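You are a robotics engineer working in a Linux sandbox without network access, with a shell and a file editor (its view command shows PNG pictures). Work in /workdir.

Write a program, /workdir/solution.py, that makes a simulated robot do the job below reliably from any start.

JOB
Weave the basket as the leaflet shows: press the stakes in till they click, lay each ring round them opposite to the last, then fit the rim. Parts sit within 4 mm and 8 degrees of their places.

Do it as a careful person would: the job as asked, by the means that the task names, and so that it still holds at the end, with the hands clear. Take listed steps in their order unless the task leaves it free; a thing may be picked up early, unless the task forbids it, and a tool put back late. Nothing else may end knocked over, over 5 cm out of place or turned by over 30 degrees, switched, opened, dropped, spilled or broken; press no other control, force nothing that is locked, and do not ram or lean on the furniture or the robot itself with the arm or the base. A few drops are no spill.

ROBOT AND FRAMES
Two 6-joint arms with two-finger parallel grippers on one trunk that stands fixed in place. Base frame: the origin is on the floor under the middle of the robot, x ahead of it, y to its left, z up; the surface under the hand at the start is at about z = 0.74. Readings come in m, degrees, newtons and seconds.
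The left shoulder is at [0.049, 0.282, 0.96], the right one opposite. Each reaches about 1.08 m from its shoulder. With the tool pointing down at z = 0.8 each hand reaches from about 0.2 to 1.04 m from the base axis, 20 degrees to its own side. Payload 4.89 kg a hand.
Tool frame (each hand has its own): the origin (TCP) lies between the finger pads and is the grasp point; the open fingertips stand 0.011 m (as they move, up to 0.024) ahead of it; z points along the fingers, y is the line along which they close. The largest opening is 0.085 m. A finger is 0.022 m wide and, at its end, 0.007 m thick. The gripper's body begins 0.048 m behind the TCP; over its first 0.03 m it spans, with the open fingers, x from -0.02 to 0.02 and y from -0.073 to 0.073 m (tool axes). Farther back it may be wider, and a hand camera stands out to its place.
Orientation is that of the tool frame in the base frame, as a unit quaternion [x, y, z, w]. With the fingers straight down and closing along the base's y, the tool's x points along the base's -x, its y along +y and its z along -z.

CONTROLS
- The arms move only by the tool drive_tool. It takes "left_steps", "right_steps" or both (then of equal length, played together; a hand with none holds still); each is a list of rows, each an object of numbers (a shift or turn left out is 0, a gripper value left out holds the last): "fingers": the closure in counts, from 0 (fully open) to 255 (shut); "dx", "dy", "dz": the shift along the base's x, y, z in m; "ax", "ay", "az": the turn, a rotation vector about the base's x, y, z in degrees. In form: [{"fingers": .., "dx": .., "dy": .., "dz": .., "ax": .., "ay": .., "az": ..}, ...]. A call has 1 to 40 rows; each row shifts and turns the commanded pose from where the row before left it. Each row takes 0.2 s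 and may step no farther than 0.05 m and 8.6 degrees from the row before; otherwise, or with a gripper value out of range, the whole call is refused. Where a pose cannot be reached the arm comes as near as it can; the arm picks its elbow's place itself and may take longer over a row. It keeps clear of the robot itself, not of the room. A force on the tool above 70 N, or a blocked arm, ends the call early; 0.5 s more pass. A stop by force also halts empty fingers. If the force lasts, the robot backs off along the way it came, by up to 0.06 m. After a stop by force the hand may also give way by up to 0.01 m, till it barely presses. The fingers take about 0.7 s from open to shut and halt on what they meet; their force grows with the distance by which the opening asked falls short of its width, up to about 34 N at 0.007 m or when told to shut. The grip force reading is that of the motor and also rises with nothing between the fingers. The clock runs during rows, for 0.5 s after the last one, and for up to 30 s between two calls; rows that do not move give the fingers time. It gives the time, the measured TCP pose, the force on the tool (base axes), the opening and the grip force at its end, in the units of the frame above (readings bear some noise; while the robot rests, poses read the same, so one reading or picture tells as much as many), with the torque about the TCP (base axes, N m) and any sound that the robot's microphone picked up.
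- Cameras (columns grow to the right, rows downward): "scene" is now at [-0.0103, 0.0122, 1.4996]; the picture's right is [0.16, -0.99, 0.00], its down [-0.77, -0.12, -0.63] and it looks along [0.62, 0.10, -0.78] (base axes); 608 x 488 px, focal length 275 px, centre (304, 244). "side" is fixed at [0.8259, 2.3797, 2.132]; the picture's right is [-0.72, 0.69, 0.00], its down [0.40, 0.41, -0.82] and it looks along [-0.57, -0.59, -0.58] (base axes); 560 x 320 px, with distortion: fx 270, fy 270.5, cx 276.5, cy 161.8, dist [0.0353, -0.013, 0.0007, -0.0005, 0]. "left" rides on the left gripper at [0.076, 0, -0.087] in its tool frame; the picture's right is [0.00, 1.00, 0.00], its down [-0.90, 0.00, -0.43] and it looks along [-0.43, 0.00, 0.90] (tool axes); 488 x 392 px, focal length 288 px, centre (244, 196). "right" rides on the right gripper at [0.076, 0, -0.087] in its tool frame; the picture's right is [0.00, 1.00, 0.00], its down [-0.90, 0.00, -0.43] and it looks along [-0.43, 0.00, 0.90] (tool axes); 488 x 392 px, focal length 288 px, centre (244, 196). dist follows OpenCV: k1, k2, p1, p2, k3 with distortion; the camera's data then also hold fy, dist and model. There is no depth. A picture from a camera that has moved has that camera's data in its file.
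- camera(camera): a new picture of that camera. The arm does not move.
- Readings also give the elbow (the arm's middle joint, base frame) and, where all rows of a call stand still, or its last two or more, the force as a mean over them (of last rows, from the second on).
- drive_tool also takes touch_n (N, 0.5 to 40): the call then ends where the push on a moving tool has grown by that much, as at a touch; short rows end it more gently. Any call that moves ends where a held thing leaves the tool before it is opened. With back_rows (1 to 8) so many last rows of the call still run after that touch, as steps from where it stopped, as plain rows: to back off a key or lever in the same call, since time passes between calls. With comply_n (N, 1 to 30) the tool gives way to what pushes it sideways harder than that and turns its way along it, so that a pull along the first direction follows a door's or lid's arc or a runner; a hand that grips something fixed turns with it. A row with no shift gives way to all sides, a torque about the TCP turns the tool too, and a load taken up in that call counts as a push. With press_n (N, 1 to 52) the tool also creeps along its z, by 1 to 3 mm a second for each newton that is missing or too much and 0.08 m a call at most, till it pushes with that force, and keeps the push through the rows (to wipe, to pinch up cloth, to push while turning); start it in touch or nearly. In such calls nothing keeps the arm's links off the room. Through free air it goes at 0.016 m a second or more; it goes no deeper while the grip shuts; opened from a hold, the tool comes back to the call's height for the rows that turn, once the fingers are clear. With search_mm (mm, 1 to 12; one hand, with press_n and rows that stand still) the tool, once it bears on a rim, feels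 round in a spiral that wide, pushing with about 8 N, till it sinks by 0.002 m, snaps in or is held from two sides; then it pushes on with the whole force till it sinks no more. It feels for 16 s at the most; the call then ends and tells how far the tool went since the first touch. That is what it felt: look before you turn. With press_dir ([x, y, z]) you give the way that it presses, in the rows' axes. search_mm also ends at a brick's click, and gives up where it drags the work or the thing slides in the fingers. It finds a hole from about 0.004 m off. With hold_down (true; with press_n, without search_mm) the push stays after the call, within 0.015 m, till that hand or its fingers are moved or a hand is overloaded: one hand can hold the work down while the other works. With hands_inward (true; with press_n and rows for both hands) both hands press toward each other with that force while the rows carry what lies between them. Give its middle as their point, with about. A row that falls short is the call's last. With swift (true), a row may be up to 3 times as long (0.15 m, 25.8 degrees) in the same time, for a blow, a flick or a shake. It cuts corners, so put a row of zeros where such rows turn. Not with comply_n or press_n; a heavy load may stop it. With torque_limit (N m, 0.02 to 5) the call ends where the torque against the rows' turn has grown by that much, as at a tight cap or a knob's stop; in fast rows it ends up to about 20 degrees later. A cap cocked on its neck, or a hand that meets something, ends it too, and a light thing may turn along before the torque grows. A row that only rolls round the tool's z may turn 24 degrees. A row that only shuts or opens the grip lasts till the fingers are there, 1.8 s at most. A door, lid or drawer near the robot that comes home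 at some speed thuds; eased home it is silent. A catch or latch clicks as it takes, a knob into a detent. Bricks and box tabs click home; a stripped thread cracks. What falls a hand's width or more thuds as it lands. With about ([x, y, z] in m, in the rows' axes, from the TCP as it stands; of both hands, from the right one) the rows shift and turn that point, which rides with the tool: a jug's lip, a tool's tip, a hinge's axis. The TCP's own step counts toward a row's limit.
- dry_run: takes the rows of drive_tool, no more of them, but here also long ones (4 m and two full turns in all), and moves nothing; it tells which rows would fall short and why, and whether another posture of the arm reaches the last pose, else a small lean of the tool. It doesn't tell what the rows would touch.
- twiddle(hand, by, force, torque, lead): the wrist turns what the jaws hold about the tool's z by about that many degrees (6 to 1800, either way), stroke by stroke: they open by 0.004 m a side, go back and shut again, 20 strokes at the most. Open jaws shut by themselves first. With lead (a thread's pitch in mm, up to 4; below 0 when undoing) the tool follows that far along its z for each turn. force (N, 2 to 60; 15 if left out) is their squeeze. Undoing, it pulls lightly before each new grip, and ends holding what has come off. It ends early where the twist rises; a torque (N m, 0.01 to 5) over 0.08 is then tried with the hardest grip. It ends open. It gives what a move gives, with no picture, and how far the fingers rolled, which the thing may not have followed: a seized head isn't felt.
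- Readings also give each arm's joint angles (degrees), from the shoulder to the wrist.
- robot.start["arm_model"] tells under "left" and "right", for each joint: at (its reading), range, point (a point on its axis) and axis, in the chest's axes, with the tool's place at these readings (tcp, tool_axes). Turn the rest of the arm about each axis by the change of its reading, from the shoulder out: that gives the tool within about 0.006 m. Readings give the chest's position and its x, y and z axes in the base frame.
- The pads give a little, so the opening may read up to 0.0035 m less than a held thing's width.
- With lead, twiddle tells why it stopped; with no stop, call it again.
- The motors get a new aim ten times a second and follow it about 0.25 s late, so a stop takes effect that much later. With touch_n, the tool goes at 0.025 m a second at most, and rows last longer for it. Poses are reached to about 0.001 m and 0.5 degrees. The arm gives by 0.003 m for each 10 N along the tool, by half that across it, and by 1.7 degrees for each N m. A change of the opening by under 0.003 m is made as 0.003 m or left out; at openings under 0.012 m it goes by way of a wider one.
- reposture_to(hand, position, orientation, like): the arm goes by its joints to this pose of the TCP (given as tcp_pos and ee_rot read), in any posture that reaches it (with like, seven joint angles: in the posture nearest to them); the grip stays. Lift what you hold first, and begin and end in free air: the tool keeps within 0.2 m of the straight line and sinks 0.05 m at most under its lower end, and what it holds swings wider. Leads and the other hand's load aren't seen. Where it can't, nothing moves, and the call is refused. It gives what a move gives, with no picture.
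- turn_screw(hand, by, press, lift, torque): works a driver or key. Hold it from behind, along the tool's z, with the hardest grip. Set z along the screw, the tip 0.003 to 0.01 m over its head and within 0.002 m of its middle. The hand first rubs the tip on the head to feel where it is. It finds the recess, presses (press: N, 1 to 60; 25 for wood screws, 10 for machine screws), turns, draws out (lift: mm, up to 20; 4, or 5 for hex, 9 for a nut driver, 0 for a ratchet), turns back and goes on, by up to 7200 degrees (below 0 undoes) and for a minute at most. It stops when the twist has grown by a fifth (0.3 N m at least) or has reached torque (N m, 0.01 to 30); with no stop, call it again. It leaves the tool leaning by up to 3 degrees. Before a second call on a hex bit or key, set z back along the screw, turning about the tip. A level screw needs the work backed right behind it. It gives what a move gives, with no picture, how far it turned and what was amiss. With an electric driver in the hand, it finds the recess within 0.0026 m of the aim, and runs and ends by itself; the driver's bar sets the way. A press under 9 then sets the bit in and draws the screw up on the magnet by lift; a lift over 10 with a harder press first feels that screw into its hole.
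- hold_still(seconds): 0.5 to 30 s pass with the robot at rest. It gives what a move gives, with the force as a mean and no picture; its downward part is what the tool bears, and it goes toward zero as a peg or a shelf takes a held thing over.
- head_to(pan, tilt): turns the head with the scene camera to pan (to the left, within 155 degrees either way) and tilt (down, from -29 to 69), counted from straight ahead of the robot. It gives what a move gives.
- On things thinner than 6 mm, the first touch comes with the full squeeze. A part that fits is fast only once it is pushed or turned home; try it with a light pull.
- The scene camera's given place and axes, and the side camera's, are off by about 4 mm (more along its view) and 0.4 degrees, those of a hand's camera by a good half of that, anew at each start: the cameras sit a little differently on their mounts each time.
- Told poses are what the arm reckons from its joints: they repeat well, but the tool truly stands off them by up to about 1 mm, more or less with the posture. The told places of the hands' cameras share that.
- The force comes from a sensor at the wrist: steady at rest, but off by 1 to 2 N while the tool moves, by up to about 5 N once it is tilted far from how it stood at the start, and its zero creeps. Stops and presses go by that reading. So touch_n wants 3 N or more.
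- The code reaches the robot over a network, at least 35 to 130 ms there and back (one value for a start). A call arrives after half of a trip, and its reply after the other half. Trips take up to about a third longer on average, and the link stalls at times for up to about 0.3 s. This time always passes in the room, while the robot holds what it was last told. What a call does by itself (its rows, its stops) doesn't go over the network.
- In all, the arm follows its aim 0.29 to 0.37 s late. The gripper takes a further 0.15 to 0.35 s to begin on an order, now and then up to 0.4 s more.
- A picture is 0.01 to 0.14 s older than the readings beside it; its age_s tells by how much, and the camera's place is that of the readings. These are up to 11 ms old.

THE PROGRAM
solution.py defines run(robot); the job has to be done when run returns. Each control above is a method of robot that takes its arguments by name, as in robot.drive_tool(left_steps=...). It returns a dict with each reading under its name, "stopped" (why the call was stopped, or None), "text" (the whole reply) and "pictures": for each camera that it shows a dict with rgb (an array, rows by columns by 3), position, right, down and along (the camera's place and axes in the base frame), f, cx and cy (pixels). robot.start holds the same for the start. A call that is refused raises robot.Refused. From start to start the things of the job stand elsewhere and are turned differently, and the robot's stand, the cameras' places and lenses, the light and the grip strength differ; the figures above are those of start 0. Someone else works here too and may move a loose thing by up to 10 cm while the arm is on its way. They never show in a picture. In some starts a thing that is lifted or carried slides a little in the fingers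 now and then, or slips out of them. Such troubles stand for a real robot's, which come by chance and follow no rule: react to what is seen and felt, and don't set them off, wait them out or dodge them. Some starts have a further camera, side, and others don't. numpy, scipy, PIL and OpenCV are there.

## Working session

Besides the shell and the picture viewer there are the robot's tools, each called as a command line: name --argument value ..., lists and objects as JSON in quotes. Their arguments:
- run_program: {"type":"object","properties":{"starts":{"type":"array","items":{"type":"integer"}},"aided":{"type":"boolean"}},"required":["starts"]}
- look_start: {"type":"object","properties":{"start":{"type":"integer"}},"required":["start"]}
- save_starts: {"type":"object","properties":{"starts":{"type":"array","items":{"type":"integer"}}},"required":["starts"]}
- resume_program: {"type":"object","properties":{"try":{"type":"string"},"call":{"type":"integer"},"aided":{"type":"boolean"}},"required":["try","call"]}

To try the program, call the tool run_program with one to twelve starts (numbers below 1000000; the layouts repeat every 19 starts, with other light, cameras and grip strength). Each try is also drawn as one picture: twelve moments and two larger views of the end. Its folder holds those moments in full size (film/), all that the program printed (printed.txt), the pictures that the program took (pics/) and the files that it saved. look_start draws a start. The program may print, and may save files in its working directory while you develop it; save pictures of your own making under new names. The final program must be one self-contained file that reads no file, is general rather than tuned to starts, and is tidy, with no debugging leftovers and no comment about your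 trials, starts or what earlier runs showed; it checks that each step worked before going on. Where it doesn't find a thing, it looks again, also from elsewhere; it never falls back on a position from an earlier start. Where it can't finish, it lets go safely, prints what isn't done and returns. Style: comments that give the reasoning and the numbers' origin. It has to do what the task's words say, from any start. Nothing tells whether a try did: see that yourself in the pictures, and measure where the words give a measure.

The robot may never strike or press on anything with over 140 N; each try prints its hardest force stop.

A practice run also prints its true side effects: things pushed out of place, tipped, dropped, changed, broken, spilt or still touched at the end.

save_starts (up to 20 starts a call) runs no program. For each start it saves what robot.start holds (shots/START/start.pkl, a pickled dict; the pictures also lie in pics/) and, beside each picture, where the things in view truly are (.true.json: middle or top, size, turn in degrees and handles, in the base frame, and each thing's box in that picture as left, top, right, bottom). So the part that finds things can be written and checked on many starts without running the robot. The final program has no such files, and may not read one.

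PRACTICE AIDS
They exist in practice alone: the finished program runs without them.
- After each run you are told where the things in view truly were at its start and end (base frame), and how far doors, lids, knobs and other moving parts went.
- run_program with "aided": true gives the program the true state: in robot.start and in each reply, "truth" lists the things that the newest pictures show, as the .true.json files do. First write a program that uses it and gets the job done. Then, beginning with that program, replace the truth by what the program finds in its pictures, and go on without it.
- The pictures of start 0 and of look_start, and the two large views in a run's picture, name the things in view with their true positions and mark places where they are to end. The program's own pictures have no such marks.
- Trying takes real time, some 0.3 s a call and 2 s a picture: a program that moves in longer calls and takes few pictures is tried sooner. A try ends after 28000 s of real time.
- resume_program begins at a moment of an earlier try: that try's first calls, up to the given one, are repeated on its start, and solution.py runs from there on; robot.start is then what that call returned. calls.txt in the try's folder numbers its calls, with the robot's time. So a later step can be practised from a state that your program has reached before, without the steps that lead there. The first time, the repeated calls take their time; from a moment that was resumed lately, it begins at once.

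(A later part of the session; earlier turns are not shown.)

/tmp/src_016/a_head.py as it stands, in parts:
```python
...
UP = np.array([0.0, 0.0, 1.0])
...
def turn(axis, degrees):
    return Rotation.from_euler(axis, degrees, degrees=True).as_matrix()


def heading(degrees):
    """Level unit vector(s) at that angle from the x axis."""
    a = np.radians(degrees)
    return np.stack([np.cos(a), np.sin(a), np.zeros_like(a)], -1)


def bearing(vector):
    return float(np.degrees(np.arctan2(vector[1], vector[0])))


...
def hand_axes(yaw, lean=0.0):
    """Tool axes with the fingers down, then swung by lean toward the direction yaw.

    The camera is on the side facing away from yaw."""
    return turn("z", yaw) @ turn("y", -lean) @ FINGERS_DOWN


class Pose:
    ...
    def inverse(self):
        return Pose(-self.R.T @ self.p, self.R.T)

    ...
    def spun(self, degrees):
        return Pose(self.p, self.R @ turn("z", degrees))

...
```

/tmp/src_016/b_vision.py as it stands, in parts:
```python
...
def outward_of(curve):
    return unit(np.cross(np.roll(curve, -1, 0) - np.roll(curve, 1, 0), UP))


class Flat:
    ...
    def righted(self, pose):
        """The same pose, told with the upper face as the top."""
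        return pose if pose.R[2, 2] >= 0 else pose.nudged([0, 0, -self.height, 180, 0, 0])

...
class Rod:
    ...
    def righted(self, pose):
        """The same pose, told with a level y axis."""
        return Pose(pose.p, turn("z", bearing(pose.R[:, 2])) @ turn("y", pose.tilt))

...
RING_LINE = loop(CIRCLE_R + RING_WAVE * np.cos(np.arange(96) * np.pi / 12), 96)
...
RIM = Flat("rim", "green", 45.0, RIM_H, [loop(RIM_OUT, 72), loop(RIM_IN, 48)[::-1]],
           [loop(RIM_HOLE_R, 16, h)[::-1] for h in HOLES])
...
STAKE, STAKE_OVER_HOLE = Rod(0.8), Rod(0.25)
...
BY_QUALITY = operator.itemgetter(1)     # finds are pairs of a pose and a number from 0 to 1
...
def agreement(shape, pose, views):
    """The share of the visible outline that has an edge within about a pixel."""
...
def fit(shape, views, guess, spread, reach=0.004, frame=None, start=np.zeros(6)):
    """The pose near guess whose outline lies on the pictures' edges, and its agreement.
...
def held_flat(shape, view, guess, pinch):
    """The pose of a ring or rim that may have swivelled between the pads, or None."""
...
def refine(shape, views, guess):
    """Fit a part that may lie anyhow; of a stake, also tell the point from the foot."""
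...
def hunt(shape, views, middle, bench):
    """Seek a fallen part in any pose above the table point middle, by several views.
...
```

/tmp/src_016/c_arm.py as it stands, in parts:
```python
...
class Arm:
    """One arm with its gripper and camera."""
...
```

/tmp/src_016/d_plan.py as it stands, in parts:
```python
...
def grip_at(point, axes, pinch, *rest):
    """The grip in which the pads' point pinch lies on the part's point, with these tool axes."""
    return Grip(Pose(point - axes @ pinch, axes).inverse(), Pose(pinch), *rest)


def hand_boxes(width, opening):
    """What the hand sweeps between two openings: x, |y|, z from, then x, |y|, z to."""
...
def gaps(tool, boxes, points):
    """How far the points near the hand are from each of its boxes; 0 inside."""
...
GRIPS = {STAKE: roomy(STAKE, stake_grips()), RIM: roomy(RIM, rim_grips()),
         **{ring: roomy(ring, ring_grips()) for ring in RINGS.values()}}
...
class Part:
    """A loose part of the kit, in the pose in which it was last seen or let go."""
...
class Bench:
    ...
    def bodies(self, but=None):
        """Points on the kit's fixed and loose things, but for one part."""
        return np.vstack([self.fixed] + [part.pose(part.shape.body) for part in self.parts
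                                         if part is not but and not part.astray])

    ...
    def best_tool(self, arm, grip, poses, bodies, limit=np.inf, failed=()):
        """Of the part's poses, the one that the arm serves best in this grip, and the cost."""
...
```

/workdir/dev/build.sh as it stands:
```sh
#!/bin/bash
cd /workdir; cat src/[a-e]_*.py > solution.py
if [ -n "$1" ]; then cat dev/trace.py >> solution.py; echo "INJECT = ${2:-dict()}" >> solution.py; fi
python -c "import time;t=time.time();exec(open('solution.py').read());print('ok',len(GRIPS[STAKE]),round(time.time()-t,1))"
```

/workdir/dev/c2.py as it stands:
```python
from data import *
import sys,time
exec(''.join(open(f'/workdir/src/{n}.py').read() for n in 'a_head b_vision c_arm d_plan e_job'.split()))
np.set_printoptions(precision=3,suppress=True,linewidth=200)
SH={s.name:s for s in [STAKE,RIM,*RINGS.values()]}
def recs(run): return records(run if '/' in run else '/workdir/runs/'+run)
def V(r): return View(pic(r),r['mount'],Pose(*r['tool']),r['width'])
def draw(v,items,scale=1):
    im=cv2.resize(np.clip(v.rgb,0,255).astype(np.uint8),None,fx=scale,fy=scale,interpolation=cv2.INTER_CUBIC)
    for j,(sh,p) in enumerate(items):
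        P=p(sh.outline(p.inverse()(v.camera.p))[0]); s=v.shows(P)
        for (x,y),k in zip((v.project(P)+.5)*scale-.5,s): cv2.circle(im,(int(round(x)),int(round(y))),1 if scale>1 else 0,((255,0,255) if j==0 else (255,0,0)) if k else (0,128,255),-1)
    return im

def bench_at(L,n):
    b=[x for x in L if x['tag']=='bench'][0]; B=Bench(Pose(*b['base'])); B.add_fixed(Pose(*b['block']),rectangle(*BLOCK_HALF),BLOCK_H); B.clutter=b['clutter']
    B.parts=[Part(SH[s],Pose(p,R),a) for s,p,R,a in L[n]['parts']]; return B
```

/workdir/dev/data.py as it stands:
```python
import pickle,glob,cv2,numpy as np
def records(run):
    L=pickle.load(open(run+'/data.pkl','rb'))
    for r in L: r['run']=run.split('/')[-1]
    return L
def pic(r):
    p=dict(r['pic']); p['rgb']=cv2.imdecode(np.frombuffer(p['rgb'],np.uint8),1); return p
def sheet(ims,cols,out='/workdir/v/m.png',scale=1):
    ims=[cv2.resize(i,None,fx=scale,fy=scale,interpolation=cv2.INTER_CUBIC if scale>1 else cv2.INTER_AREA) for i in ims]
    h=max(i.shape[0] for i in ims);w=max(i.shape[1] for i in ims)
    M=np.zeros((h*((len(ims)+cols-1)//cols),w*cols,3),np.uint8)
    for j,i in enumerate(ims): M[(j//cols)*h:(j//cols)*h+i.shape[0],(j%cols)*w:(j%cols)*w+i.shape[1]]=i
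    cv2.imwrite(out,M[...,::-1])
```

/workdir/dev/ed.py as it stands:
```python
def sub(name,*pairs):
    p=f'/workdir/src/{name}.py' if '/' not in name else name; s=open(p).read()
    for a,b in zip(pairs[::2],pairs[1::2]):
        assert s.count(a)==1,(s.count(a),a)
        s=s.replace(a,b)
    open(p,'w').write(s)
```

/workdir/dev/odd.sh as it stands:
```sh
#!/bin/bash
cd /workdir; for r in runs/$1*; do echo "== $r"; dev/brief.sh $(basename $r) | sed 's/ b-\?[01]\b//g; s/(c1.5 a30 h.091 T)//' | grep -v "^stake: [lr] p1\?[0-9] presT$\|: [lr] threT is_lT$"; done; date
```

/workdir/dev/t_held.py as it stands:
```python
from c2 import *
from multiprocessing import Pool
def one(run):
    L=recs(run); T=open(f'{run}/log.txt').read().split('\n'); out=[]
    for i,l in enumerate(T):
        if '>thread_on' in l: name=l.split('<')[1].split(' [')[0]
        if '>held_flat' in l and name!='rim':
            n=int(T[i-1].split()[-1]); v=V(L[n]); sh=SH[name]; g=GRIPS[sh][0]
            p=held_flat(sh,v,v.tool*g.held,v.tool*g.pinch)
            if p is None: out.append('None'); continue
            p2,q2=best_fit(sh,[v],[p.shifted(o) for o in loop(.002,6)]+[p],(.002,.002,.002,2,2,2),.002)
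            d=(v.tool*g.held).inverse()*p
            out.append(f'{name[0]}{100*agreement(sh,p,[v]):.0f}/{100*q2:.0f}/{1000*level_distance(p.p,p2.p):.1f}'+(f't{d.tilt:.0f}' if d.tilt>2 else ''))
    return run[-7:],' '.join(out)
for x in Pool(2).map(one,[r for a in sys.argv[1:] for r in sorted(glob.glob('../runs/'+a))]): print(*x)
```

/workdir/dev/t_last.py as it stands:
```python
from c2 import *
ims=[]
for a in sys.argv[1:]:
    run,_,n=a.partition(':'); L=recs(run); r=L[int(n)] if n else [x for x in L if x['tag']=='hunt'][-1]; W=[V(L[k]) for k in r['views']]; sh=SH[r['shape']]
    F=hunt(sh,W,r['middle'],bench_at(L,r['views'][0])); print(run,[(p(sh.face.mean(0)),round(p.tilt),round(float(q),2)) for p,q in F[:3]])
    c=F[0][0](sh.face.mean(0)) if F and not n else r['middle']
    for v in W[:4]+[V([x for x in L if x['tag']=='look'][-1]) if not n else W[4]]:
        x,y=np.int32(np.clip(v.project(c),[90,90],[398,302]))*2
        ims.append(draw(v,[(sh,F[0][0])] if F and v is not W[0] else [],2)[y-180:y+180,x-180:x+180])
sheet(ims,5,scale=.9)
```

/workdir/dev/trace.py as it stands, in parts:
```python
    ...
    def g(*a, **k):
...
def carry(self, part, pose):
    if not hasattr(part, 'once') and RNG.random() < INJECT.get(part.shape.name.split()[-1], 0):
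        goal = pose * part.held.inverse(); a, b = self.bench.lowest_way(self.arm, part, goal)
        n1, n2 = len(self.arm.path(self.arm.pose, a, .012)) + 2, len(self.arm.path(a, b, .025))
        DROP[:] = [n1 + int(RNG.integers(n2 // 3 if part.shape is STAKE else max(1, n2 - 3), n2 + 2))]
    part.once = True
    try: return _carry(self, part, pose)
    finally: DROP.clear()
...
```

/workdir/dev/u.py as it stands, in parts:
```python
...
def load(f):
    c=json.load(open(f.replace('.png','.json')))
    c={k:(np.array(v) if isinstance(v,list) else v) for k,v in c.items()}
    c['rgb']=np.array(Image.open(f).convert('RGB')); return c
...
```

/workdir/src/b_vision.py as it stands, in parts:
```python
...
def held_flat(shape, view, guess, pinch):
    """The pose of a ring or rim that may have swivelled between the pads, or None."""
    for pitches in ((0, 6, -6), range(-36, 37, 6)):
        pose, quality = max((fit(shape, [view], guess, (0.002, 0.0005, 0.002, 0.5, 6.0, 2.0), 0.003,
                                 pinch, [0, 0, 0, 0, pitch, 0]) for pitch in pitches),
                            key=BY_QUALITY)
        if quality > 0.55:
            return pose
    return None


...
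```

```bash
cd /workdir/dev && cat > t_rim.py <<'E'
from c2 import *
ims=[]
for run in [r for a in sys.argv[1:] for r in sorted(glob.glob('../runs/'+a))]:
    L=recs(run); T=open(f'{run}/log.txt').read().split('\n'); out=[]
    for i,l in enumerate(T):
        if '>thread_on' in l: name=l.split('<')[1].split(' [')[0]
        if '>held_flat' in l and name=='rim':
            n=int(T[i-1].split()[-1]); v=V(L[n])
            F=[(*fit(RIM,[v],v.tool*g.held,(0.002, 0.0005, 0.002, 0.5, 6.0, 2.0),.003,v.tool*g.pinch,[0,0,0,0,p,0]),k,p) for k,g in enumerate(GRIPS[RIM][:2]) for p in range(-36,37,6)]
            p,q,k,a=max(F,key=BY_QUALITY); p2,q2=refine(RIM,[v],p)
            print(run[-7:],n,f'{q:.2f} t{p.tilt:.1f} free {q2:.2f} t{p2.tilt:.1f}',1000*(p2.p-p.p))
            if q<.62: ims.append(draw(v,[(RIM,p)],2))
sheet(ims[:3],3,scale=.55)
E
python t_rim.py '016*' '015*' '014*'
```

```text
start17 57 0.86 t0.5 free 0.87 t0.5 [-0.001 -0.004 -0.003]
start18 53 0.55 t1.9 free 0.97 t6.3 [ 0.562 -0.387 -4.039]
start18 58 0.95 t0.9 free 0.95 t1.0 [ 0.016 -0.008 -0.034]
start28 53 0.93 t0.6 free 0.93 t0.6 [0.004 0.01  0.044]
start29 59 0.95 t0.4 free 0.95 t0.4 [-0.019 -0.003  0.028]
start31 55 0.97 t0.3 free 0.97 t0.4 [-0.013 -0.003  0.002]
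start35 53 0.94 t0.3 free 0.94 t0.3 [-0.007  0.004  0.011]
start11 57 0.91 t0.1 free 0.91 t0.1 [ 0.012  0.007 -0.025]
start15 49 0.90 t0.2 free 0.90 t0.2 [ 0.011 -0.015 -0.02 ]
_start3 82 0.94 t0.4 free 0.94 t0.4 [ 0.002  0.001 -0.006]
_start4 100 0.96 t0.6 free 0.96 t0.6 [-0.023  0.021  0.017]
```

View /workdir/v/m.png

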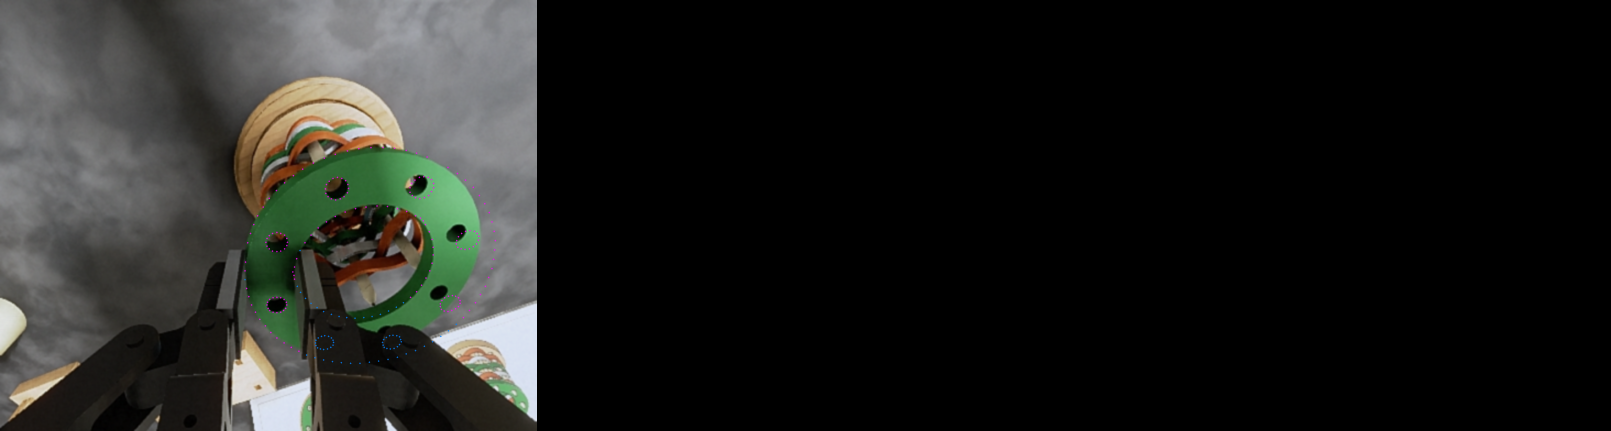

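```bash
cd /workdir && PYTHONPATH=dev python - <<'E'
from ed import *
sub('b_vision','''    """The pose of a ring or rim that may have swivelled between the pads, or None."""
    for pitches in ((0, 6, -6), range(-36, 37, 6)):
        pose, quality = max((fit(shape, [view], guess, (0.002, 0.0005, 0.002, 0.5, 6.0, 2.0), 0.003,
                                 pinch, [0, 0, 0, 0, pitch, 0]) for pitch in pitches),
                            key=BY_QUALITY)
        if quality > 0.55:
            return pose
    return None
''','''    """The pose of a ring or rim that may have swivelled or sagged between the pads, or None."""
    for sags, swivels, enough in (([0], (0, 6, -6), 0.8), ((0, 6, -6), range(-36, 37, 6), 0.62)):
        pose, quality = max((fit(shape, [view], guess, (0.002, 0.0005, 0.002, 1.5, 6.0, 2.0), 0.003,
                                 pinch, [0, 0, 0, sag, swivel, 0])
                             for sag in sags for swivel in swivels), key=BY_QUALITY)
        if quality > enough:
            return pose
    return None
''')
sub('/workdir/dev/trace.py',"n2 // 3 if part.shape is STAKE else max(1, n2 - 3), n2 + 2","n2 // 4 if part.shape is STAKE else max(1, n2 - 4), n2 + 2")
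E
cd dev; python t_held.py '016*' ; python - <<'E'
from c2 import *
v=V(recs('016_start18')[53])
for g in GRIPS[RIM][:2]:
    p=held_flat(RIM,v,v.tool*g.held,v.tool*g.pinch); print(p and (p.tilt,agreement(RIM,p,[v])))
E
cd ..; dev/build.sh dev "dict(stake=.3,ring=.25,rim=.5,budget=900)"
```

```text
start17 o79/79/0.0 o81/81/0.0 w94/94/0.0 g87/87/0.0 g88/88/0.0 w93/93/0.0 o84/84/0.0 o87/87/0.0
start18 o83/82/0.1 o84/85/0.0t4 w89/89/0.0 g91/91/0.0t6 g90/90/0.0t4 w90/90/0.0 o94/94/0.0 o92/92/0.0
start28 o83/83/0.0 o84/84/0.0 w93/93/0.0 g88/88/0.0 g90/90/0.0 w92/92/0.0 o93/94/0.0 o92/92/0.0
start29 o86/86/0.0 o87/87/0.0 w94/94/0.0 g89/90/0.0 g90/90/0.0t5 w93/93/0.0 o89/88/0.0t4 o92/92/0.0
start31 o92/92/0.0 o90/90/0.0t4 w90/90/0.0 g91/91/0.0 g91/91/0.0 w90/90/0.0 o93/93/0.0 o92/92/0.0
start35 o83/83/0.0 o87/87/0.0 w91/91/0.0 g90/90/0.0 g90/90/0.0 w90/90/0.0 o92/92/0.0 o92/92/0.0
(6.200292555473222, np.float64(0.9614026165905271))
None
ok 753 0.5
```

run_program --starts '[19,21,24,26,30,33]' --aided true

```text
start 19: the program ran to its end; ended at 1078 s after 512 calls; force stops 0; side effects: none; picture: runs/017_start19/film.png
truly, at the start (base frame, m): orange wavy ring middle [0.413, 0.153, 0.745], turned -90.0 degrees; orange wavy ring middle [0.54, -0.148, 0.745], turned -45.0 degrees; white wavy ring middle [0.708, 0.388, 0.745], turned -82.0 degrees; green wavy ring middle [0.66, -0.022, 0.745], turned -52.0 degrees; green wavy ring middle [0.505, -0.016, 0.745], turned -96.0 degrees; white wavy ring middle [0.531, 0.283, 0.745], turned -3.0 degrees; orange wavy ring middle [0.66, -0.147, 0.745], turned -97.0 degrees; orange wavy ring middle [0.66, 0.257, 0.745], turned -45.0 degrees; basket rim middle [0.76, 0.117, 0.744], turned -80.0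 degrees; rolled paper stake middle [0.758, -0.038, 0.802], turned 90.0 degrees; rolled paper stake middle [0.758, -0.078, 0.802], turned 90.0 degrees; rolled paper stake middle [0.758, -0.118, 0.802], turned 90.0 degrees; rolled paper stake middle [0.758, -0.158, 0.801], turned 90.0 degrees; rolled paper stake middle [0.802, -0.038, 0.802], turned 90.0 degrees; rolled paper stake middle [0.802, -0.117, 0.802], turned 90.0 degrees; rolled paper stake middle [0.802, -0.158, 0.801], turned 90.0 degrees
truly, at the end (base frame, m): orange wavy ring middle [0.605, 0.116, 0.773], turned -90.0 degrees; orange wavy ring middle [0.606, 0.118, 0.783], turned -44.0 degrees; white wavy ring middle [0.708, 0.388, 0.745], turned -82.0 degrees; green wavy ring middle [0.66, -0.023, 0.745], turned -52.0 degrees; green wavy ring middle [0.505, -0.016, 0.745], turned -96.0 degrees; white wavy ring middle [0.598, 0.137, 0.788], turned -66.0 degrees; orange wavy ring middle [0.66, -0.147, 0.745], turned -97.0 degrees; orange wavy ring middle [0.66, 0.257, 0.745], turned -45.0 degrees; basket rim middle [0.76, 0.118, 0.744], turned -80.0 degrees; rolled paper stake middle [0.576, 0.145, 0.812], turned -119.0 degrees; rolled paper stake middle [0.604, 0.157, 0.812], turned 151.0 degrees; rolled paper stake middle [0.577, 0.089, 0.812], turned 76.0 degrees; rolled paper stake middle [0.605, 0.077, 0.812], turned 80.0 degrees; rolled paper stake middle [0.565, 0.117, 0.812], turned 105.0 degrees; rolled paper stake middle [0.633, 0.146, 0.812], turned 151.0 degrees; rolled paper stake middle [0.645, 0.118, 0.812], turned 154.0 degrees
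Stopped: no hand can get at the white ring.  Not fitted: white ring, green ring, green ring, white ring, orange ring, orange ring, rim
{'drive': 393, 'pick': 23, 'injected': 8, 'seek': 12, 'hunt': 10, 'set_aside': 3, 'gauge': 6, 'poke': 17} cpu 104

start 21: the program ran to its end; ended at 1113 s after 563 calls; force stops 0; side effects: none; picture: runs/017_start21/film.png
truly, at the start (base frame, m): orange wavy ring middle [0.482, 0.222, 0.745], turned -101.0 degrees; orange wavy ring middle [0.54, -0.147, 0.745], turned -45.0 degrees; white wavy ring middle [0.66, 0.383, 0.745], turned -83.0 degrees; green wavy ring middle [0.66, -0.022, 0.745], turned -52.0 degrees; green wavy ring middle [0.474, 0.01, 0.745], turned -79.0 degrees; white wavy ring middle [0.531, 0.37, 0.745], turned -52.0 degrees; orange wavy ring middle [0.66, -0.147, 0.745], turned -97.0 degrees; orange wavy ring middle [0.66, 0.258, 0.745], turned -45.0 degrees; basket rim middle [0.757, 0.12, 0.744], turned -83.0 degrees; rolled paper stake middle [0.758, -0.037, 0.802], turned 90.0 degrees; rolled paper stake middle [0.758, -0.077, 0.802], turned 90.0 degrees; rolled paper stake middle [0.758, -0.117, 0.802], turned 90.0 degrees; rolled paper stake middle [0.758, -0.157, 0.801], turned 90.0 degrees; rolled paper stake middle [0.802, -0.037, 0.802], turned 90.0 degrees; rolled paper stake middle [0.802, -0.077, 0.802], turned 90.0 degrees; rolled paper stake middle [0.802, -0.117, 0.802], turned 90.0 degrees
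truly, at the end (base frame, m): orange wavy ring middle [0.604, 0.118, 0.842], turned -37.0 degrees; orange wavy ring middle [0.606, 0.117, 0.773], turned -84.0 degrees; white wavy ring middle [0.604, 0.118, 0.822], turned -128.0 degrees; green wavy ring middle [0.603, 0.118, 0.803], turned -35.0 degrees; green wavy ring middle [0.603, 0.118, 0.813], turned -83.0 degrees; white wavy ring middle [0.603, 0.117, 0.793], turned -82.0 degrees; orange wavy ring middle [0.606, 0.117, 0.783], turned -128.0 degrees; orange wavy ring middle [0.604, 0.119, 0.832], turned -82.0 degrees; basket rim middle [0.605, 0.118, 0.851], turned -37.0 degrees; rolled paper stake middle [0.573, 0.142, 0.812], turned 83.0 degrees; rolled paper stake middle [0.599, 0.157, 0.812], turned 67.0 degrees; rolled paper stake middle [0.581, 0.086, 0.812], turned -158.0 degrees; rolled paper stake middle [0.61, 0.078, 0.812], turned 111.0 degrees; rolled paper stake middle [0.565, 0.112, 0.812], turned 172.0 degrees; rolled paper stake middle [0.629, 0.149, 0.812], turned 22.0 degrees; rolled paper stake middle [0.644, 0.123, 0.812], turned -158.0 degrees
Done: eight stakes clicked in; eight rings and the rim seen in their places.
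{'drive': 453, 'pick': 24, 'poke': 29, 'gauge': 3, 'injected': 4, 'seek': 7, 'hunt': 4, 'set_aside': 3} cpu 49

start 24: the program ran to its end; ended at 1124 s after 512 calls; force stops 0; side effects: none; picture: runs/017_start24/film.png
truly, at the start (base frame, m): orange wavy ring middle [0.669, 0.151, 0.745], turned -92.0 degrees; orange wavy ring middle [0.69, -0.248, 0.745], turned -45.0 degrees; white wavy ring middle [0.881, 0.291, 0.745], turned -93.0 degrees; green wavy ring middle [0.81, -0.122, 0.745], turned -52.0 degrees; green wavy ring middle [0.583, -0.048, 0.745], turned -111.0 degrees; white wavy ring middle [0.69, 0.282, 0.745], turned -38.0 degrees; orange wavy ring middle [0.81, -0.247, 0.745], turned -97.0 degrees; orange wavy ring middle [0.834, 0.169, 0.745], turned 13.0 degrees; basket rim middle [0.895, 0.021, 0.744], turned -80.0 degrees; rolled paper stake middle [0.908, -0.138, 0.802], turned 90.0 degrees; rolled paper stake middle [0.908, -0.178, 0.802], turned 90.0 degrees; rolled paper stake middle [0.908, -0.218, 0.802], turned 90.0 degrees; rolled paper stake middle [0.908, -0.258, 0.801], turned 90.0 degrees; rolled paper stake middle [0.952, -0.138, 0.802], turned 90.0 degrees; rolled paper stake middle [0.952, -0.177, 0.802], turned 90.0 degrees; rolled paper stake middle [0.952, -0.217, 0.802], turned 90.0 degrees
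truly, at the end (base frame, m): orange wavy ring middle [0.757, 0.018, 0.773], turned -177.0 degrees; orange wavy ring middle [0.757, 0.018, 0.783], turned -45.0 degrees; white wavy ring middle [0.755, 0.017, 0.822], turned 46.0 degrees; green wavy ring middle [0.755, 0.017, 0.813], turned -89.0 degrees; green wavy ring middle [0.757, 0.018, 0.803], turned -43.0 degrees; white wavy ring middle [0.756, 0.018, 0.793], turned 91.0 degrees; orange wavy ring middle [0.755, 0.018, 0.832], turned -89.0 degrees; orange wavy ring middle [0.755, 0.018, 0.842], turned 45.0 degrees; basket rim middle [0.755, 0.018, 0.851], turned -44.0 degrees; rolled paper stake middle [0.727, 0.045, 0.812], turned 136.0 degrees; rolled paper stake middle [0.755, 0.057, 0.812], turned -14.0 degrees; rolled paper stake middle [0.728, -0.011, 0.812], turned -57.0 degrees; rolled paper stake middle [0.756, -0.023, 0.812], turned -33.0 degrees; rolled paper stake middle [0.715, 0.017, 0.812], turned 165.0 degrees; rolled paper stake middle [0.783, 0.046, 0.812], turned 16.0 degrees; rolled paper stake middle [0.795, 0.018, 0.812], turned -164.0 degrees
SLIPPED [ 0.8275 -0.2348  0.8881] 0.0705
Done: eight stakes clicked in; eight rings and the rim seen in their places.
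{'drive': 405, 'pick': 25, 'poke': 13, 'injected': 4, 'seek': 8, 'hunt': 6, 'set_aside': 2, 'gauge': 4} cpu 78

start 26: the program ran to its end; ended at 859 s after 428 calls; force stops 0; side effects: none; picture: runs/017_start26/film.png
truly, at the start (base frame, m): orange wavy ring middle [0.609, 0.123, 0.745], turned -119.0 degrees; orange wavy ring middle [0.69, -0.248, 0.745], turned -45.0 degrees; white wavy ring middle [0.815, 0.286, 0.745], turned -78.0 degrees; green wavy ring middle [0.81, -0.122, 0.745], turned -52.0 degrees; green wavy ring middle [0.681, -0.11, 0.745], turned -95.0 degrees; white wavy ring middle [0.655, 0.27, 0.745], turned -40.0 degrees; orange wavy ring middle [0.81, -0.247, 0.745], turned -97.0 degrees; orange wavy ring middle [0.832, 0.158, 0.745], turned -58.0 degrees; basket rim middle [0.91, 0.013, 0.744], turned -89.0 degrees; rolled paper stake middle [0.908, -0.138, 0.802], turned 90.0 degrees; rolled paper stake middle [0.908, -0.178, 0.802], turned 90.0 degrees; rolled paper stake middle [0.908, -0.218, 0.802], turned 90.0 degrees; rolled paper stake middle [0.908, -0.258, 0.801], turned 90.0 degrees; rolled paper stake middle [0.952, -0.138, 0.802], turned 90.0 degrees; rolled paper stake middle [0.952, -0.177, 0.802], turned 90.0 degrees; rolled paper stake middle [0.952, -0.217, 0.802], turned 90.0 degrees
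truly, at the end (base frame, m): orange wavy ring middle [0.755, 0.019, 0.773], turned 3.0 degrees; orange wavy ring middle [0.756, 0.019, 0.783], turned -41.0 degrees; white wavy ring middle [0.754, 0.017, 0.822], turned -43.0 degrees; green wavy ring middle [0.755, 0.018, 0.813], turned -177.0 degrees; green wavy ring middle [0.755, 0.018, 0.803], turned -42.0 degrees; white wavy ring middle [0.756, 0.018, 0.793], turned -175.0 degrees; orange wavy ring middle [0.755, 0.018, 0.832], turned -87.0 degrees; orange wavy ring middle [0.754, 0.018, 0.842], turned -43.0 degrees; basket rim middle [0.754, 0.018, 0.851], turned 48.0 degrees; rolled paper stake middle [0.726, 0.045, 0.812], turned 137.0 degrees; rolled paper stake middle [0.753, 0.058, 0.812], turned 136.0 degrees; rolled paper stake middle [0.728, -0.012, 0.812], turned -163.0 degrees; rolled paper stake middle [0.757, -0.022, 0.812], turned 107.0 degrees; rolled paper stake middle [0.715, 0.016, 0.812], turned 167.0 degrees; rolled paper stake middle [0.782, 0.047, 0.812], turned 17.0 degrees; rolled paper stake middle [0.795, 0.02, 0.812], turned -163.0 degrees
Done: eight stakes clicked in; eight rings and the rim seen in their places.
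{'drive': 355, 'pick': 22, 'poke': 10, 'gauge': 1, 'injected': 3, 'seek': 5, 'hunt': 2, 'set_aside': 2} cpu 28

start 30: the program ran to its end; ended at 1286 s after 668 calls; force stops 0; side effects: none; picture: runs/017_start30/film.png
truly, at the start (base frame, m): orange wavy ring middle [0.472, 0.106, 0.745], turned -120.0 degrees; orange wavy ring middle [0.54, -0.247, 0.745], turned -45.0 degrees; white wavy ring middle [0.66, 0.283, 0.745], turned -83.0 degrees; green wavy ring middle [0.66, -0.122, 0.745], turned -52.0 degrees; green wavy ring middle [0.443, -0.056, 0.745], turned -88.0 degrees; white wavy ring middle [0.478, 0.253, 0.745], turned -8.0 degrees; orange wavy ring middle [0.66, -0.247, 0.745], turned -97.0 degrees; orange wavy ring middle [0.66, 0.158, 0.745], turned -45.0 degrees; basket rim middle [0.76, 0.018, 0.744], turned -80.0 degrees; rolled paper stake middle [0.758, -0.137, 0.802], turned 90.0 degrees; rolled paper stake middle [0.758, -0.177, 0.802], turned 90.0 degrees; rolled paper stake middle [0.758, -0.217, 0.802], turned 90.0 degrees; rolled paper stake middle [0.758, -0.257, 0.802], turned 90.0 degrees; rolled paper stake middle [0.802, -0.137, 0.802], turned 90.0 degrees; rolled paper stake middle [0.802, -0.177, 0.802], turned 90.0 degrees; rolled paper stake middle [0.802, -0.217, 0.802], turned 90.0 degrees
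truly, at the end (base frame, m): orange wavy ring middle [0.607, 0.017, 0.783], turned -135.0 degrees; orange wavy ring middle [0.606, 0.019, 0.773], turned 0.0 degrees; white wavy ring middle [0.605, 0.019, 0.822], turned -45.0 degrees; green wavy ring middle [0.606, 0.019, 0.813], turned -90.0 degrees; green wavy ring middle [0.605, 0.019, 0.803], turned -45.0 degrees; white wavy ring middle [0.606, 0.019, 0.793], turned 180.0 degrees; orange wavy ring middle [0.605, 0.018, 0.832], turned 1.0 degrees; orange wavy ring middle [0.604, 0.018, 0.842], turned -44.0 degrees; basket rim middle [0.605, 0.018, 0.851], turned -44.0 degrees; rolled paper stake middle [0.577, 0.046, 0.812], turned -144.0 degrees; rolled paper stake middle [0.605, 0.058, 0.812], turned 135.0 degrees; rolled paper stake middle [0.577, -0.011, 0.812], turned -164.0 degrees; rolled paper stake middle [0.606, -0.022, 0.812], turned 106.0 degrees; rolled paper stake middle [0.565, 0.017, 0.812], turned 31.0 degrees; rolled paper stake middle [0.633, 0.046, 0.812], turned 16.0 degrees; rolled paper stake middle [0.645, 0.018, 0.812], turned 121.0 degrees
Done: eight stakes clicked in; eight rings and the rim seen in their places.
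{'drive': 530, 'pick': 28, 'injected': 8, 'seek': 11, 'hunt': 7, 'gauge': 5, 'poke': 31, 'set_aside': 2} cpu 81

start 33: the program ran to its end; ended at 863 s after 425 calls; force stops 0; side effects: none; picture: runs/017_start33/film.png
truly, at the start (base frame, m): orange wavy ring middle [0.606, 0.058, 0.745], turned -92.0 degrees; orange wavy ring middle [0.627, -0.254, 0.745], turned -30.0 degrees; white wavy ring middle [0.832, 0.28, 0.745], turned -86.0 degrees; green wavy ring middle [0.81, -0.122, 0.745], turned -52.0 degrees; green wavy ring middle [0.598, -0.098, 0.745], turned -108.0 degrees; white wavy ring middle [0.617, 0.248, 0.745], turned -33.0 degrees; orange wavy ring middle [0.796, -0.249, 0.745], turned -91.0 degrees; orange wavy ring middle [0.81, 0.157, 0.745], turned -45.0 degrees; basket rim middle [0.91, 0.017, 0.744], turned -80.0 degrees; rolled paper stake middle [0.908, -0.138, 0.802], turned 90.0 degrees; rolled paper stake middle [0.908, -0.178, 0.802], turned 90.0 degrees; rolled paper stake middle [0.908, -0.218, 0.802], turned 90.0 degrees; rolled paper stake middle [0.908, -0.258, 0.801], turned 90.0 degrees; rolled paper stake middle [0.952, -0.138, 0.802], turned 90.0 degrees; rolled paper stake middle [0.952, -0.177, 0.802], turned 90.0 degrees; rolled paper stake middle [0.952, -0.217, 0.802], turned 90.0 degrees
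truly, at the end (base frame, m): orange wavy ring middle [0.756, 0.019, 0.773], turned 176.0 degrees; orange wavy ring middle [0.755, 0.017, 0.832], turned -4.0 degrees; white wavy ring middle [0.755, 0.018, 0.822], turned -139.0 degrees; green wavy ring middle [0.756, 0.018, 0.803], turned -48.0 degrees; green wavy ring middle [0.755, 0.017, 0.813], turned -95.0 degrees; white wavy ring middle [0.755, 0.017, 0.793], turned -94.0 degrees; orange wavy ring middle [0.755, 0.017, 0.842], turned -49.0 degrees; orange wavy ring middle [0.756, 0.017, 0.783], turned -48.0 degrees; basket rim middle [0.755, 0.017, 0.851], turned -139.0 degrees; rolled paper stake middle [0.728, 0.048, 0.812], turned 131.0 degrees; rolled paper stake middle [0.757, 0.058, 0.812], turned 131.0 degrees; rolled paper stake middle [0.725, -0.008, 0.812], turned -169.0 degrees; rolled paper stake middle [0.752, -0.022, 0.812], turned 100.0 degrees; rolled paper stake middle [0.715, 0.021, 0.812], turned 101.0 degrees; rolled paper stake middle [0.785, 0.044, 0.812], turned 11.0 degrees; rolled paper stake middle [0.795, 0.015, 0.812], turned -169.0 degrees
Done: eight stakes clicked in; eight rings and the rim seen in their places.
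{'drive': 345, 'pick': 21, 'poke': 8, 'injected': 2, 'seek': 4, 'hunt': 4, 'set_aside': 1} cpu 37
```

```bash
cd /workdir; dev/odd.sh 017 | grep -v "^stake: r b-\?[0-9]* p1. presT" | cut -c1-480
```

```text
== runs/017_start19
stake: r DROP H.95t90 @[.689 .017 .743] t90 y144 r(c.7 a90 h.096 F) nopick aside H.93t90 @[.395 -.001 .743] t90 y0 l(c1.0 a45 h.074 T) p0 GT p11 presT
stake: l DROP H.96t90 @[.792 .033 .743] t90 y142 l(c1.1 a75 h.063 F) nopick aside H.97t90 @[.602 .356 .743] t90 y30 l(c1.0 a60 h.074 T) p0 GT b2 p0 p0 p0 p11 presT
stake: l DROP H.96t92 @[.674 -.026 .753] t92 y135 r(c.6 a60 h.063 T) p0 GT p11 presT
stake: r DROP H.95t91 @[.733 .070 .743] t90 y143 r(c1.2 a90 h.008 F) nopick aside H.95t90 @[.608 .356 .743] t90 y90 l(c1.3 a60 h.041 T) p0 GT p11 presT
stake: l DROP H.97t81 @[.698 -.066 .752] t81 y124 r(c.7 a60 h.096 T) p-1 GT p11 presT
stake: r DROP H.94t82 @[.707 -.038 .750] t82 y131 r(c.6 a60 h.085 T) r(c.7 a60 h.096 T) p0 GT p12 presT
orange ring: l gone nopick @[.343 .190 .749] t0 y-0 l DROP @[.481 .146 .749] t0 y41 l threT is_lT
white ring: l DROP H.85t25 @[.597 .139 .793] t25 y-156 noplan SHOVE Trouble('no hand can get at the white ring')
== runs/017_start21
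stake: r p0 p0 GT p12 presT
stake: r DROP H.96t90 @[.728 .042 .743] t90 y123 r(c1.3 a60 h.041 T) p0 GT p2 p2 p2 p2 p3 p2 p3 p3 p3 p3 p4 p4 p4 p5 p5 p5 p5 presF aside H.97t90 @[.367 .118 .743] t90 y-0 l(c1.0 a60 h.074 T) p-1 GT p12 presT
green ring: l DROP H.85t47 @[.576 .083 .796] t47 y-85 l(c.3 a30 h-.003 F) nopick aside @[.623 -.037 .749] t0 y26 l b8 threT is_lT
orange ring: l DROP @[.495 .207 .749] t0 y-5 l threT is_lT
rim: l DROP H.68t100 @[.650 .121 .837] t80 y169 l(c1.0 a90 h-.003 F) nopick aside @[.590 .293 .747] t0 y-11 l threT is_lT
== runs/017_start24
stake: r DROP H.77t89 @[.776 .017 .772] t89 y137 r(c.5 a90 h.074 F) nopick aside H.95t90 @[.521 .079 .743] t90 y0 l(c1.1 a60 h.085 T) p0 GT p11 presT
stake: r DROP H.94t90 @[.834 -.106 .753] t90 y131 r(c1.0 a60 h.074 T) p0 GT p12 presT
stake: r DROP H.96t79 @[.791 -.087 .754] t79 y122 r(c1.2 a60 h.052 T) p0 GT p11 presT
stake: r DROP H.89t90 @[.792 -.011 .772] t90 y124 r(c.7 a120 h.008 F) nopick aside H.95t90 @[.524 .079 .743] t90 y90 r(c1.0 a60 h.074 T) p0 GT p0 p12 presT
white ring: l gone nopick @[.802 .315 .749] t0 y-2 l threT is_lT
orange ring: r SLIP[.827 -.234 .888] @[.818 -.240 .749] t0 y-3 r threT is_lT
== runs/017_start26
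stake: r p0 p0 GT p11 presT
orange ring: r DROP H.77t25 @[.703 .056 .768] t25 y-117 r(c.0 a0 h-.003 F) nopick aside @[.599 .107 .749] t0 y1 l threT is_lT
white ring: l DROP H.88t18 @[.745 .033 .795] t18 y117 l(c.5 a35 h-.003 F) nopick aside @[.674 .169 .749] t0 y34 l b3 threT is_lT
rim: l DROP @[.880 .007 .747] t0 y-1 l threT is_lT
== runs/017_start30
stake: r DROP H.91t106 @[.537 .069 .762] t106 y151 r(c1.3 a60 h.041 T) p0 GT p11 presT
stake: r DROP H.96t90 @[.481 -.034 .743] t90 y131 r(c1.2 a90 h.008 F) nopick aside H.93t90 @[.513 -.138 .743] t90 y-0 r(c1.0 a45 h.074 T) p-1 GT p12 presT
stake: r DROP H.93t90 @[.708 -.098 .743] t90 y126 r(c1.2 a60 h.096 T) p0 GT p0 p0 p0 p0 p0 p0 p0 p0 p0 p0 p0 p0 p0 p0 p0 p0 p0 presF aside H.93t90 @[.514 -.138 .743] t90 y-1 r(c1.0 a60 h.074 T) p-1 GT p12 presT
stake: r DROP H.92t67 @[.664 -.022 .763] t67 y125 r(c1.2 a60 h.052 T) p1 GT p0 p12 presT
white ring: l DROP @[.551 .117 .750] t0 y17 l threT is_lT
green ring: l DROP @[.479 -.036 .750] t0 y-22 l threT is_lT
orange ring: l gone nopick @[.609 -.245 .750] t0 y-8 r DROP H.93t25 @[.617 -.072 .768] t25 y-4 r threT is_lT
rim: l DROP @[.721 .061 .748] t0 y-2 l threT is_lT
== runs/017_start33
orange ring: r DROP H.76t1 H.63t2 @[.724 .016 .777] t2 y56 r(c.5 a35 h-.003 F) nopick H.67t23 H.76t23 @[.706 .017 .773] t23 y153 r(c.0 a0 h-.003 F) nopick aside @[.584 .065 .75] t0 y0 r b-4 threT is_lT
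orange ring: r DROP @[.779 -.080 .75] t0 y-45 r(c.0 a0 h-.003 F) r threT is_lT
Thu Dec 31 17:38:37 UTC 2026
```

```bash
cd /workdir/dev && cat t_plan2.py; tail -12 ../runs/017_start19/log.txt | cut -c1-200; python t_last.py 017_start19
```

```text
from c2 import *
class Rb: start=pickle.load(open('/workdir/shots/0/start.pkl','rb'))
for run in sys.argv[1:]:
    L=recs(run); r=[x for x in L if x['tag']=='hunt'][-1]; W=[V(L[k]) for k in r['views']]; sh=SH[r['shape']]; b=bench_at(L,r['views'][0])
    p=Part(sh,sh.righted(hunt(sh,W,r['middle'],b)[0][0])); arms=[Arm(Rb,'left'),Arm(Rb,'right')]
    for a in arms: a.base=b.base
    n=sum(1 for q in b.parts if q.shape is not STAKE and level_distance(q.middle,b.base.p)<.005 and not q.astray)
    if sh is not STAKE: print('lies_at',fit(sh,W,b.base*Pose((n+1)*.01*UP).spun(45*n),(0.002, 0.002, 0.003, 2, 2, 2),.002)[1])
    for G in [GRIPS[sh]]+[SHOVES]*(sh is STAKE):
        t=time.time(); pl=b.plan(arms,p,Pose(),G); t=time.time()-t
        print(run,p.middle,round(p.pose.tilt),len(G),f'{t:.1f}s',pl and (pl.arm.side,pl.tool(pl.grip.pinch.p),round(pl.tool.tilt),pl.tool.R[2,1].round(2),round(pl.grip.width,4),pl.grip.cost,gaps(pl.tool,hand_boxes(pl.grip.width,pl.grip.opening),b.bodies()).min(1)))
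    >follow_base (V123, V124, V125, V126, V127) = P[0.6049 0.1177 0.7676] y1 t0
    >lies_at = False
    >sightings <white ring [0.6047 0.1174 0.8937] t0 y-89 astray> (V123, V124, V125, V126, V127) [0.6047 0.1174 0.7396]
      >hunt = ((P[0.5972 0.1395 0.7932] y-156 t25, 0.858), (P[0.5973 0.1416 0.8043] y113 t14, 0.475)) [2s]
    <sightings = ((P[0.5972 0.1395 0.7932] y-156 t25, 0.238, (V123, V124, V125, V126, V127)), (P[0.5973 0.1416 0.8043] y113 t14, -0.145, (V123, V124, V125, V126, V127))) [2s]
  <seek = False [4s]
  >pick <white ring [0.5972 0.1395 0.7932] t25 y-156> P[0.   0.   0.03] y90 t0
    >plan = None
    >shove <white ring [0.5972 0.1395 0.7932] t25 y-156> P[0.   0.   0.03] y90 t0
    !shove Trouble('no hand can get at the white ring')
  !pick Trouble('no hand can get at the white ring')
!install Trouble('no hand can get at the white ring')
017_start19 [(array([0.597, 0.14 , 0.793]), 25, 0.75), (array([0.596, 0.142, 0.803]), 14, 0.46)]
```

View /workdir/v/m.png

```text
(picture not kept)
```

```bash
cd /workdir/dev && cat > t_plan3.py <<'E'
from c2 import *
class Rb: start=pickle.load(open('/workdir/shots/0/start.pkl','rb'))
L=recs('017_start19'); r=[x for x in L if x['tag']=='hunt'][-1]; W=[V(L[k]) for k in r['views']]; sh=SH[r['shape']]; b=bench_at(L,r['views'][0])
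p=Part(sh,sh.righted(hunt(sh,W,r['middle'],b)[0][0])); arms=[Arm(Rb,'left'),Arm(Rb,'right')]
for a in arms: a.base=b.base
line=RING_LINE[::2]; bodies=b.bodies(); out=[]
for (i,(point,o)),side,roll,lean,op in itertools.product(enumerate(zip(line[:12],outward_of(line))),(90,-90),range(-45,46,15),(0,20,-20,35,-35,50,-50,65,-65),(.014,.008)):
    axes = turn("z", bearing(o) + side) @ turn("x", roll) @ hand_axes(0.0, lean)
    width = np.abs(heading(float(roll))) @ [.005, .01, 0]
    g=grip_at(point - 0.003 * UP, axes, [-0.007 * np.sign(lean), 0, 0.0165 if abs(roll)>20 else 0.0205], width, width + op,0,False)
    for a in arms[:1]:
        pose,c=b.best_tool(a,g,[p.pose.spun(s) for s in (0,90,180,270)],bodies)
        if pose: t=pose*g.held.inverse(); out.append((round(c,2),i,side,roll,lean,op,t(g.pinch.p),round(t.tilt),1000*gaps(t,hand_boxes(g.width,g.opening),bodies).min(1)))
print(len(out))
for o in sorted(out,key=lambda o:o[0])[:24]: print(*o[:-1],o[-1].round())
E
time python t_plan3.py
```

```text
14
1.91 2 -90 0 -20 0.008 [0.572 0.168 0.772] 140 [ 2.  4. 10. 27. 28. 50. 57.]
1.98 2 90 0 20 0.008 [0.572 0.168 0.772] 140 [ 2.  4. 10. 27. 28. 49. 57.]
2.24 1 -90 0 -20 0.008 [0.576 0.173 0.771] 144 [ 2.  3.  6. 16. 22. 54. 53.]
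2.28 2 -90 0 -20 0.014 [0.572 0.168 0.772] 140 [ 1.  2. 10. 27. 28. 50. 57.]
2.35 2 90 0 20 0.014 [0.572 0.168 0.772] 140 [ 1.  2. 10. 27. 28. 49. 57.]
2.48 1 90 0 20 0.008 [0.576 0.173 0.771] 144 [ 2.  3.  6. 16. 22. 54. 53.]
2.58 0 -90 0 0 0.008 [0.581 0.177 0.771] 155 [ 5.  3.  1.  3. 15. 51. 46.]
2.65 3 90 0 20 0.008 [0.57  0.163 0.774] 138 [ 0.  4. 13. 31. 32. 49. 58.]
2.69 3 -90 0 -20 0.008 [0.57  0.163 0.774] 138 [ 0.  4. 13. 31. 32. 47. 58.]
3.03 0 90 0 0 0.008 [0.581 0.177 0.771] 155 [ 5.  3.  1.  3. 15. 51. 46.]
3.18 1 -90 0 -20 0.014 [0.576 0.173 0.771] 144 [ 1.  1.  3. 16. 22. 54. 53.]
3.43 1 90 0 20 0.014 [0.576 0.173 0.771] 144 [ 1.  1.  3. 16. 22. 54. 53.]
5.55 0 -90 0 -20 0.008 [0.581 0.177 0.771] 150 [ 1.  0.  1.  0. 15. 51. 46.]
6.01 0 90 0 20 0.008 [0.581 0.177 0.771] 150 [ 1.  0.  1.  0. 15. 51. 46.]
real	0m5.997s
user	0m5.929s
sys	0m0.193s
```

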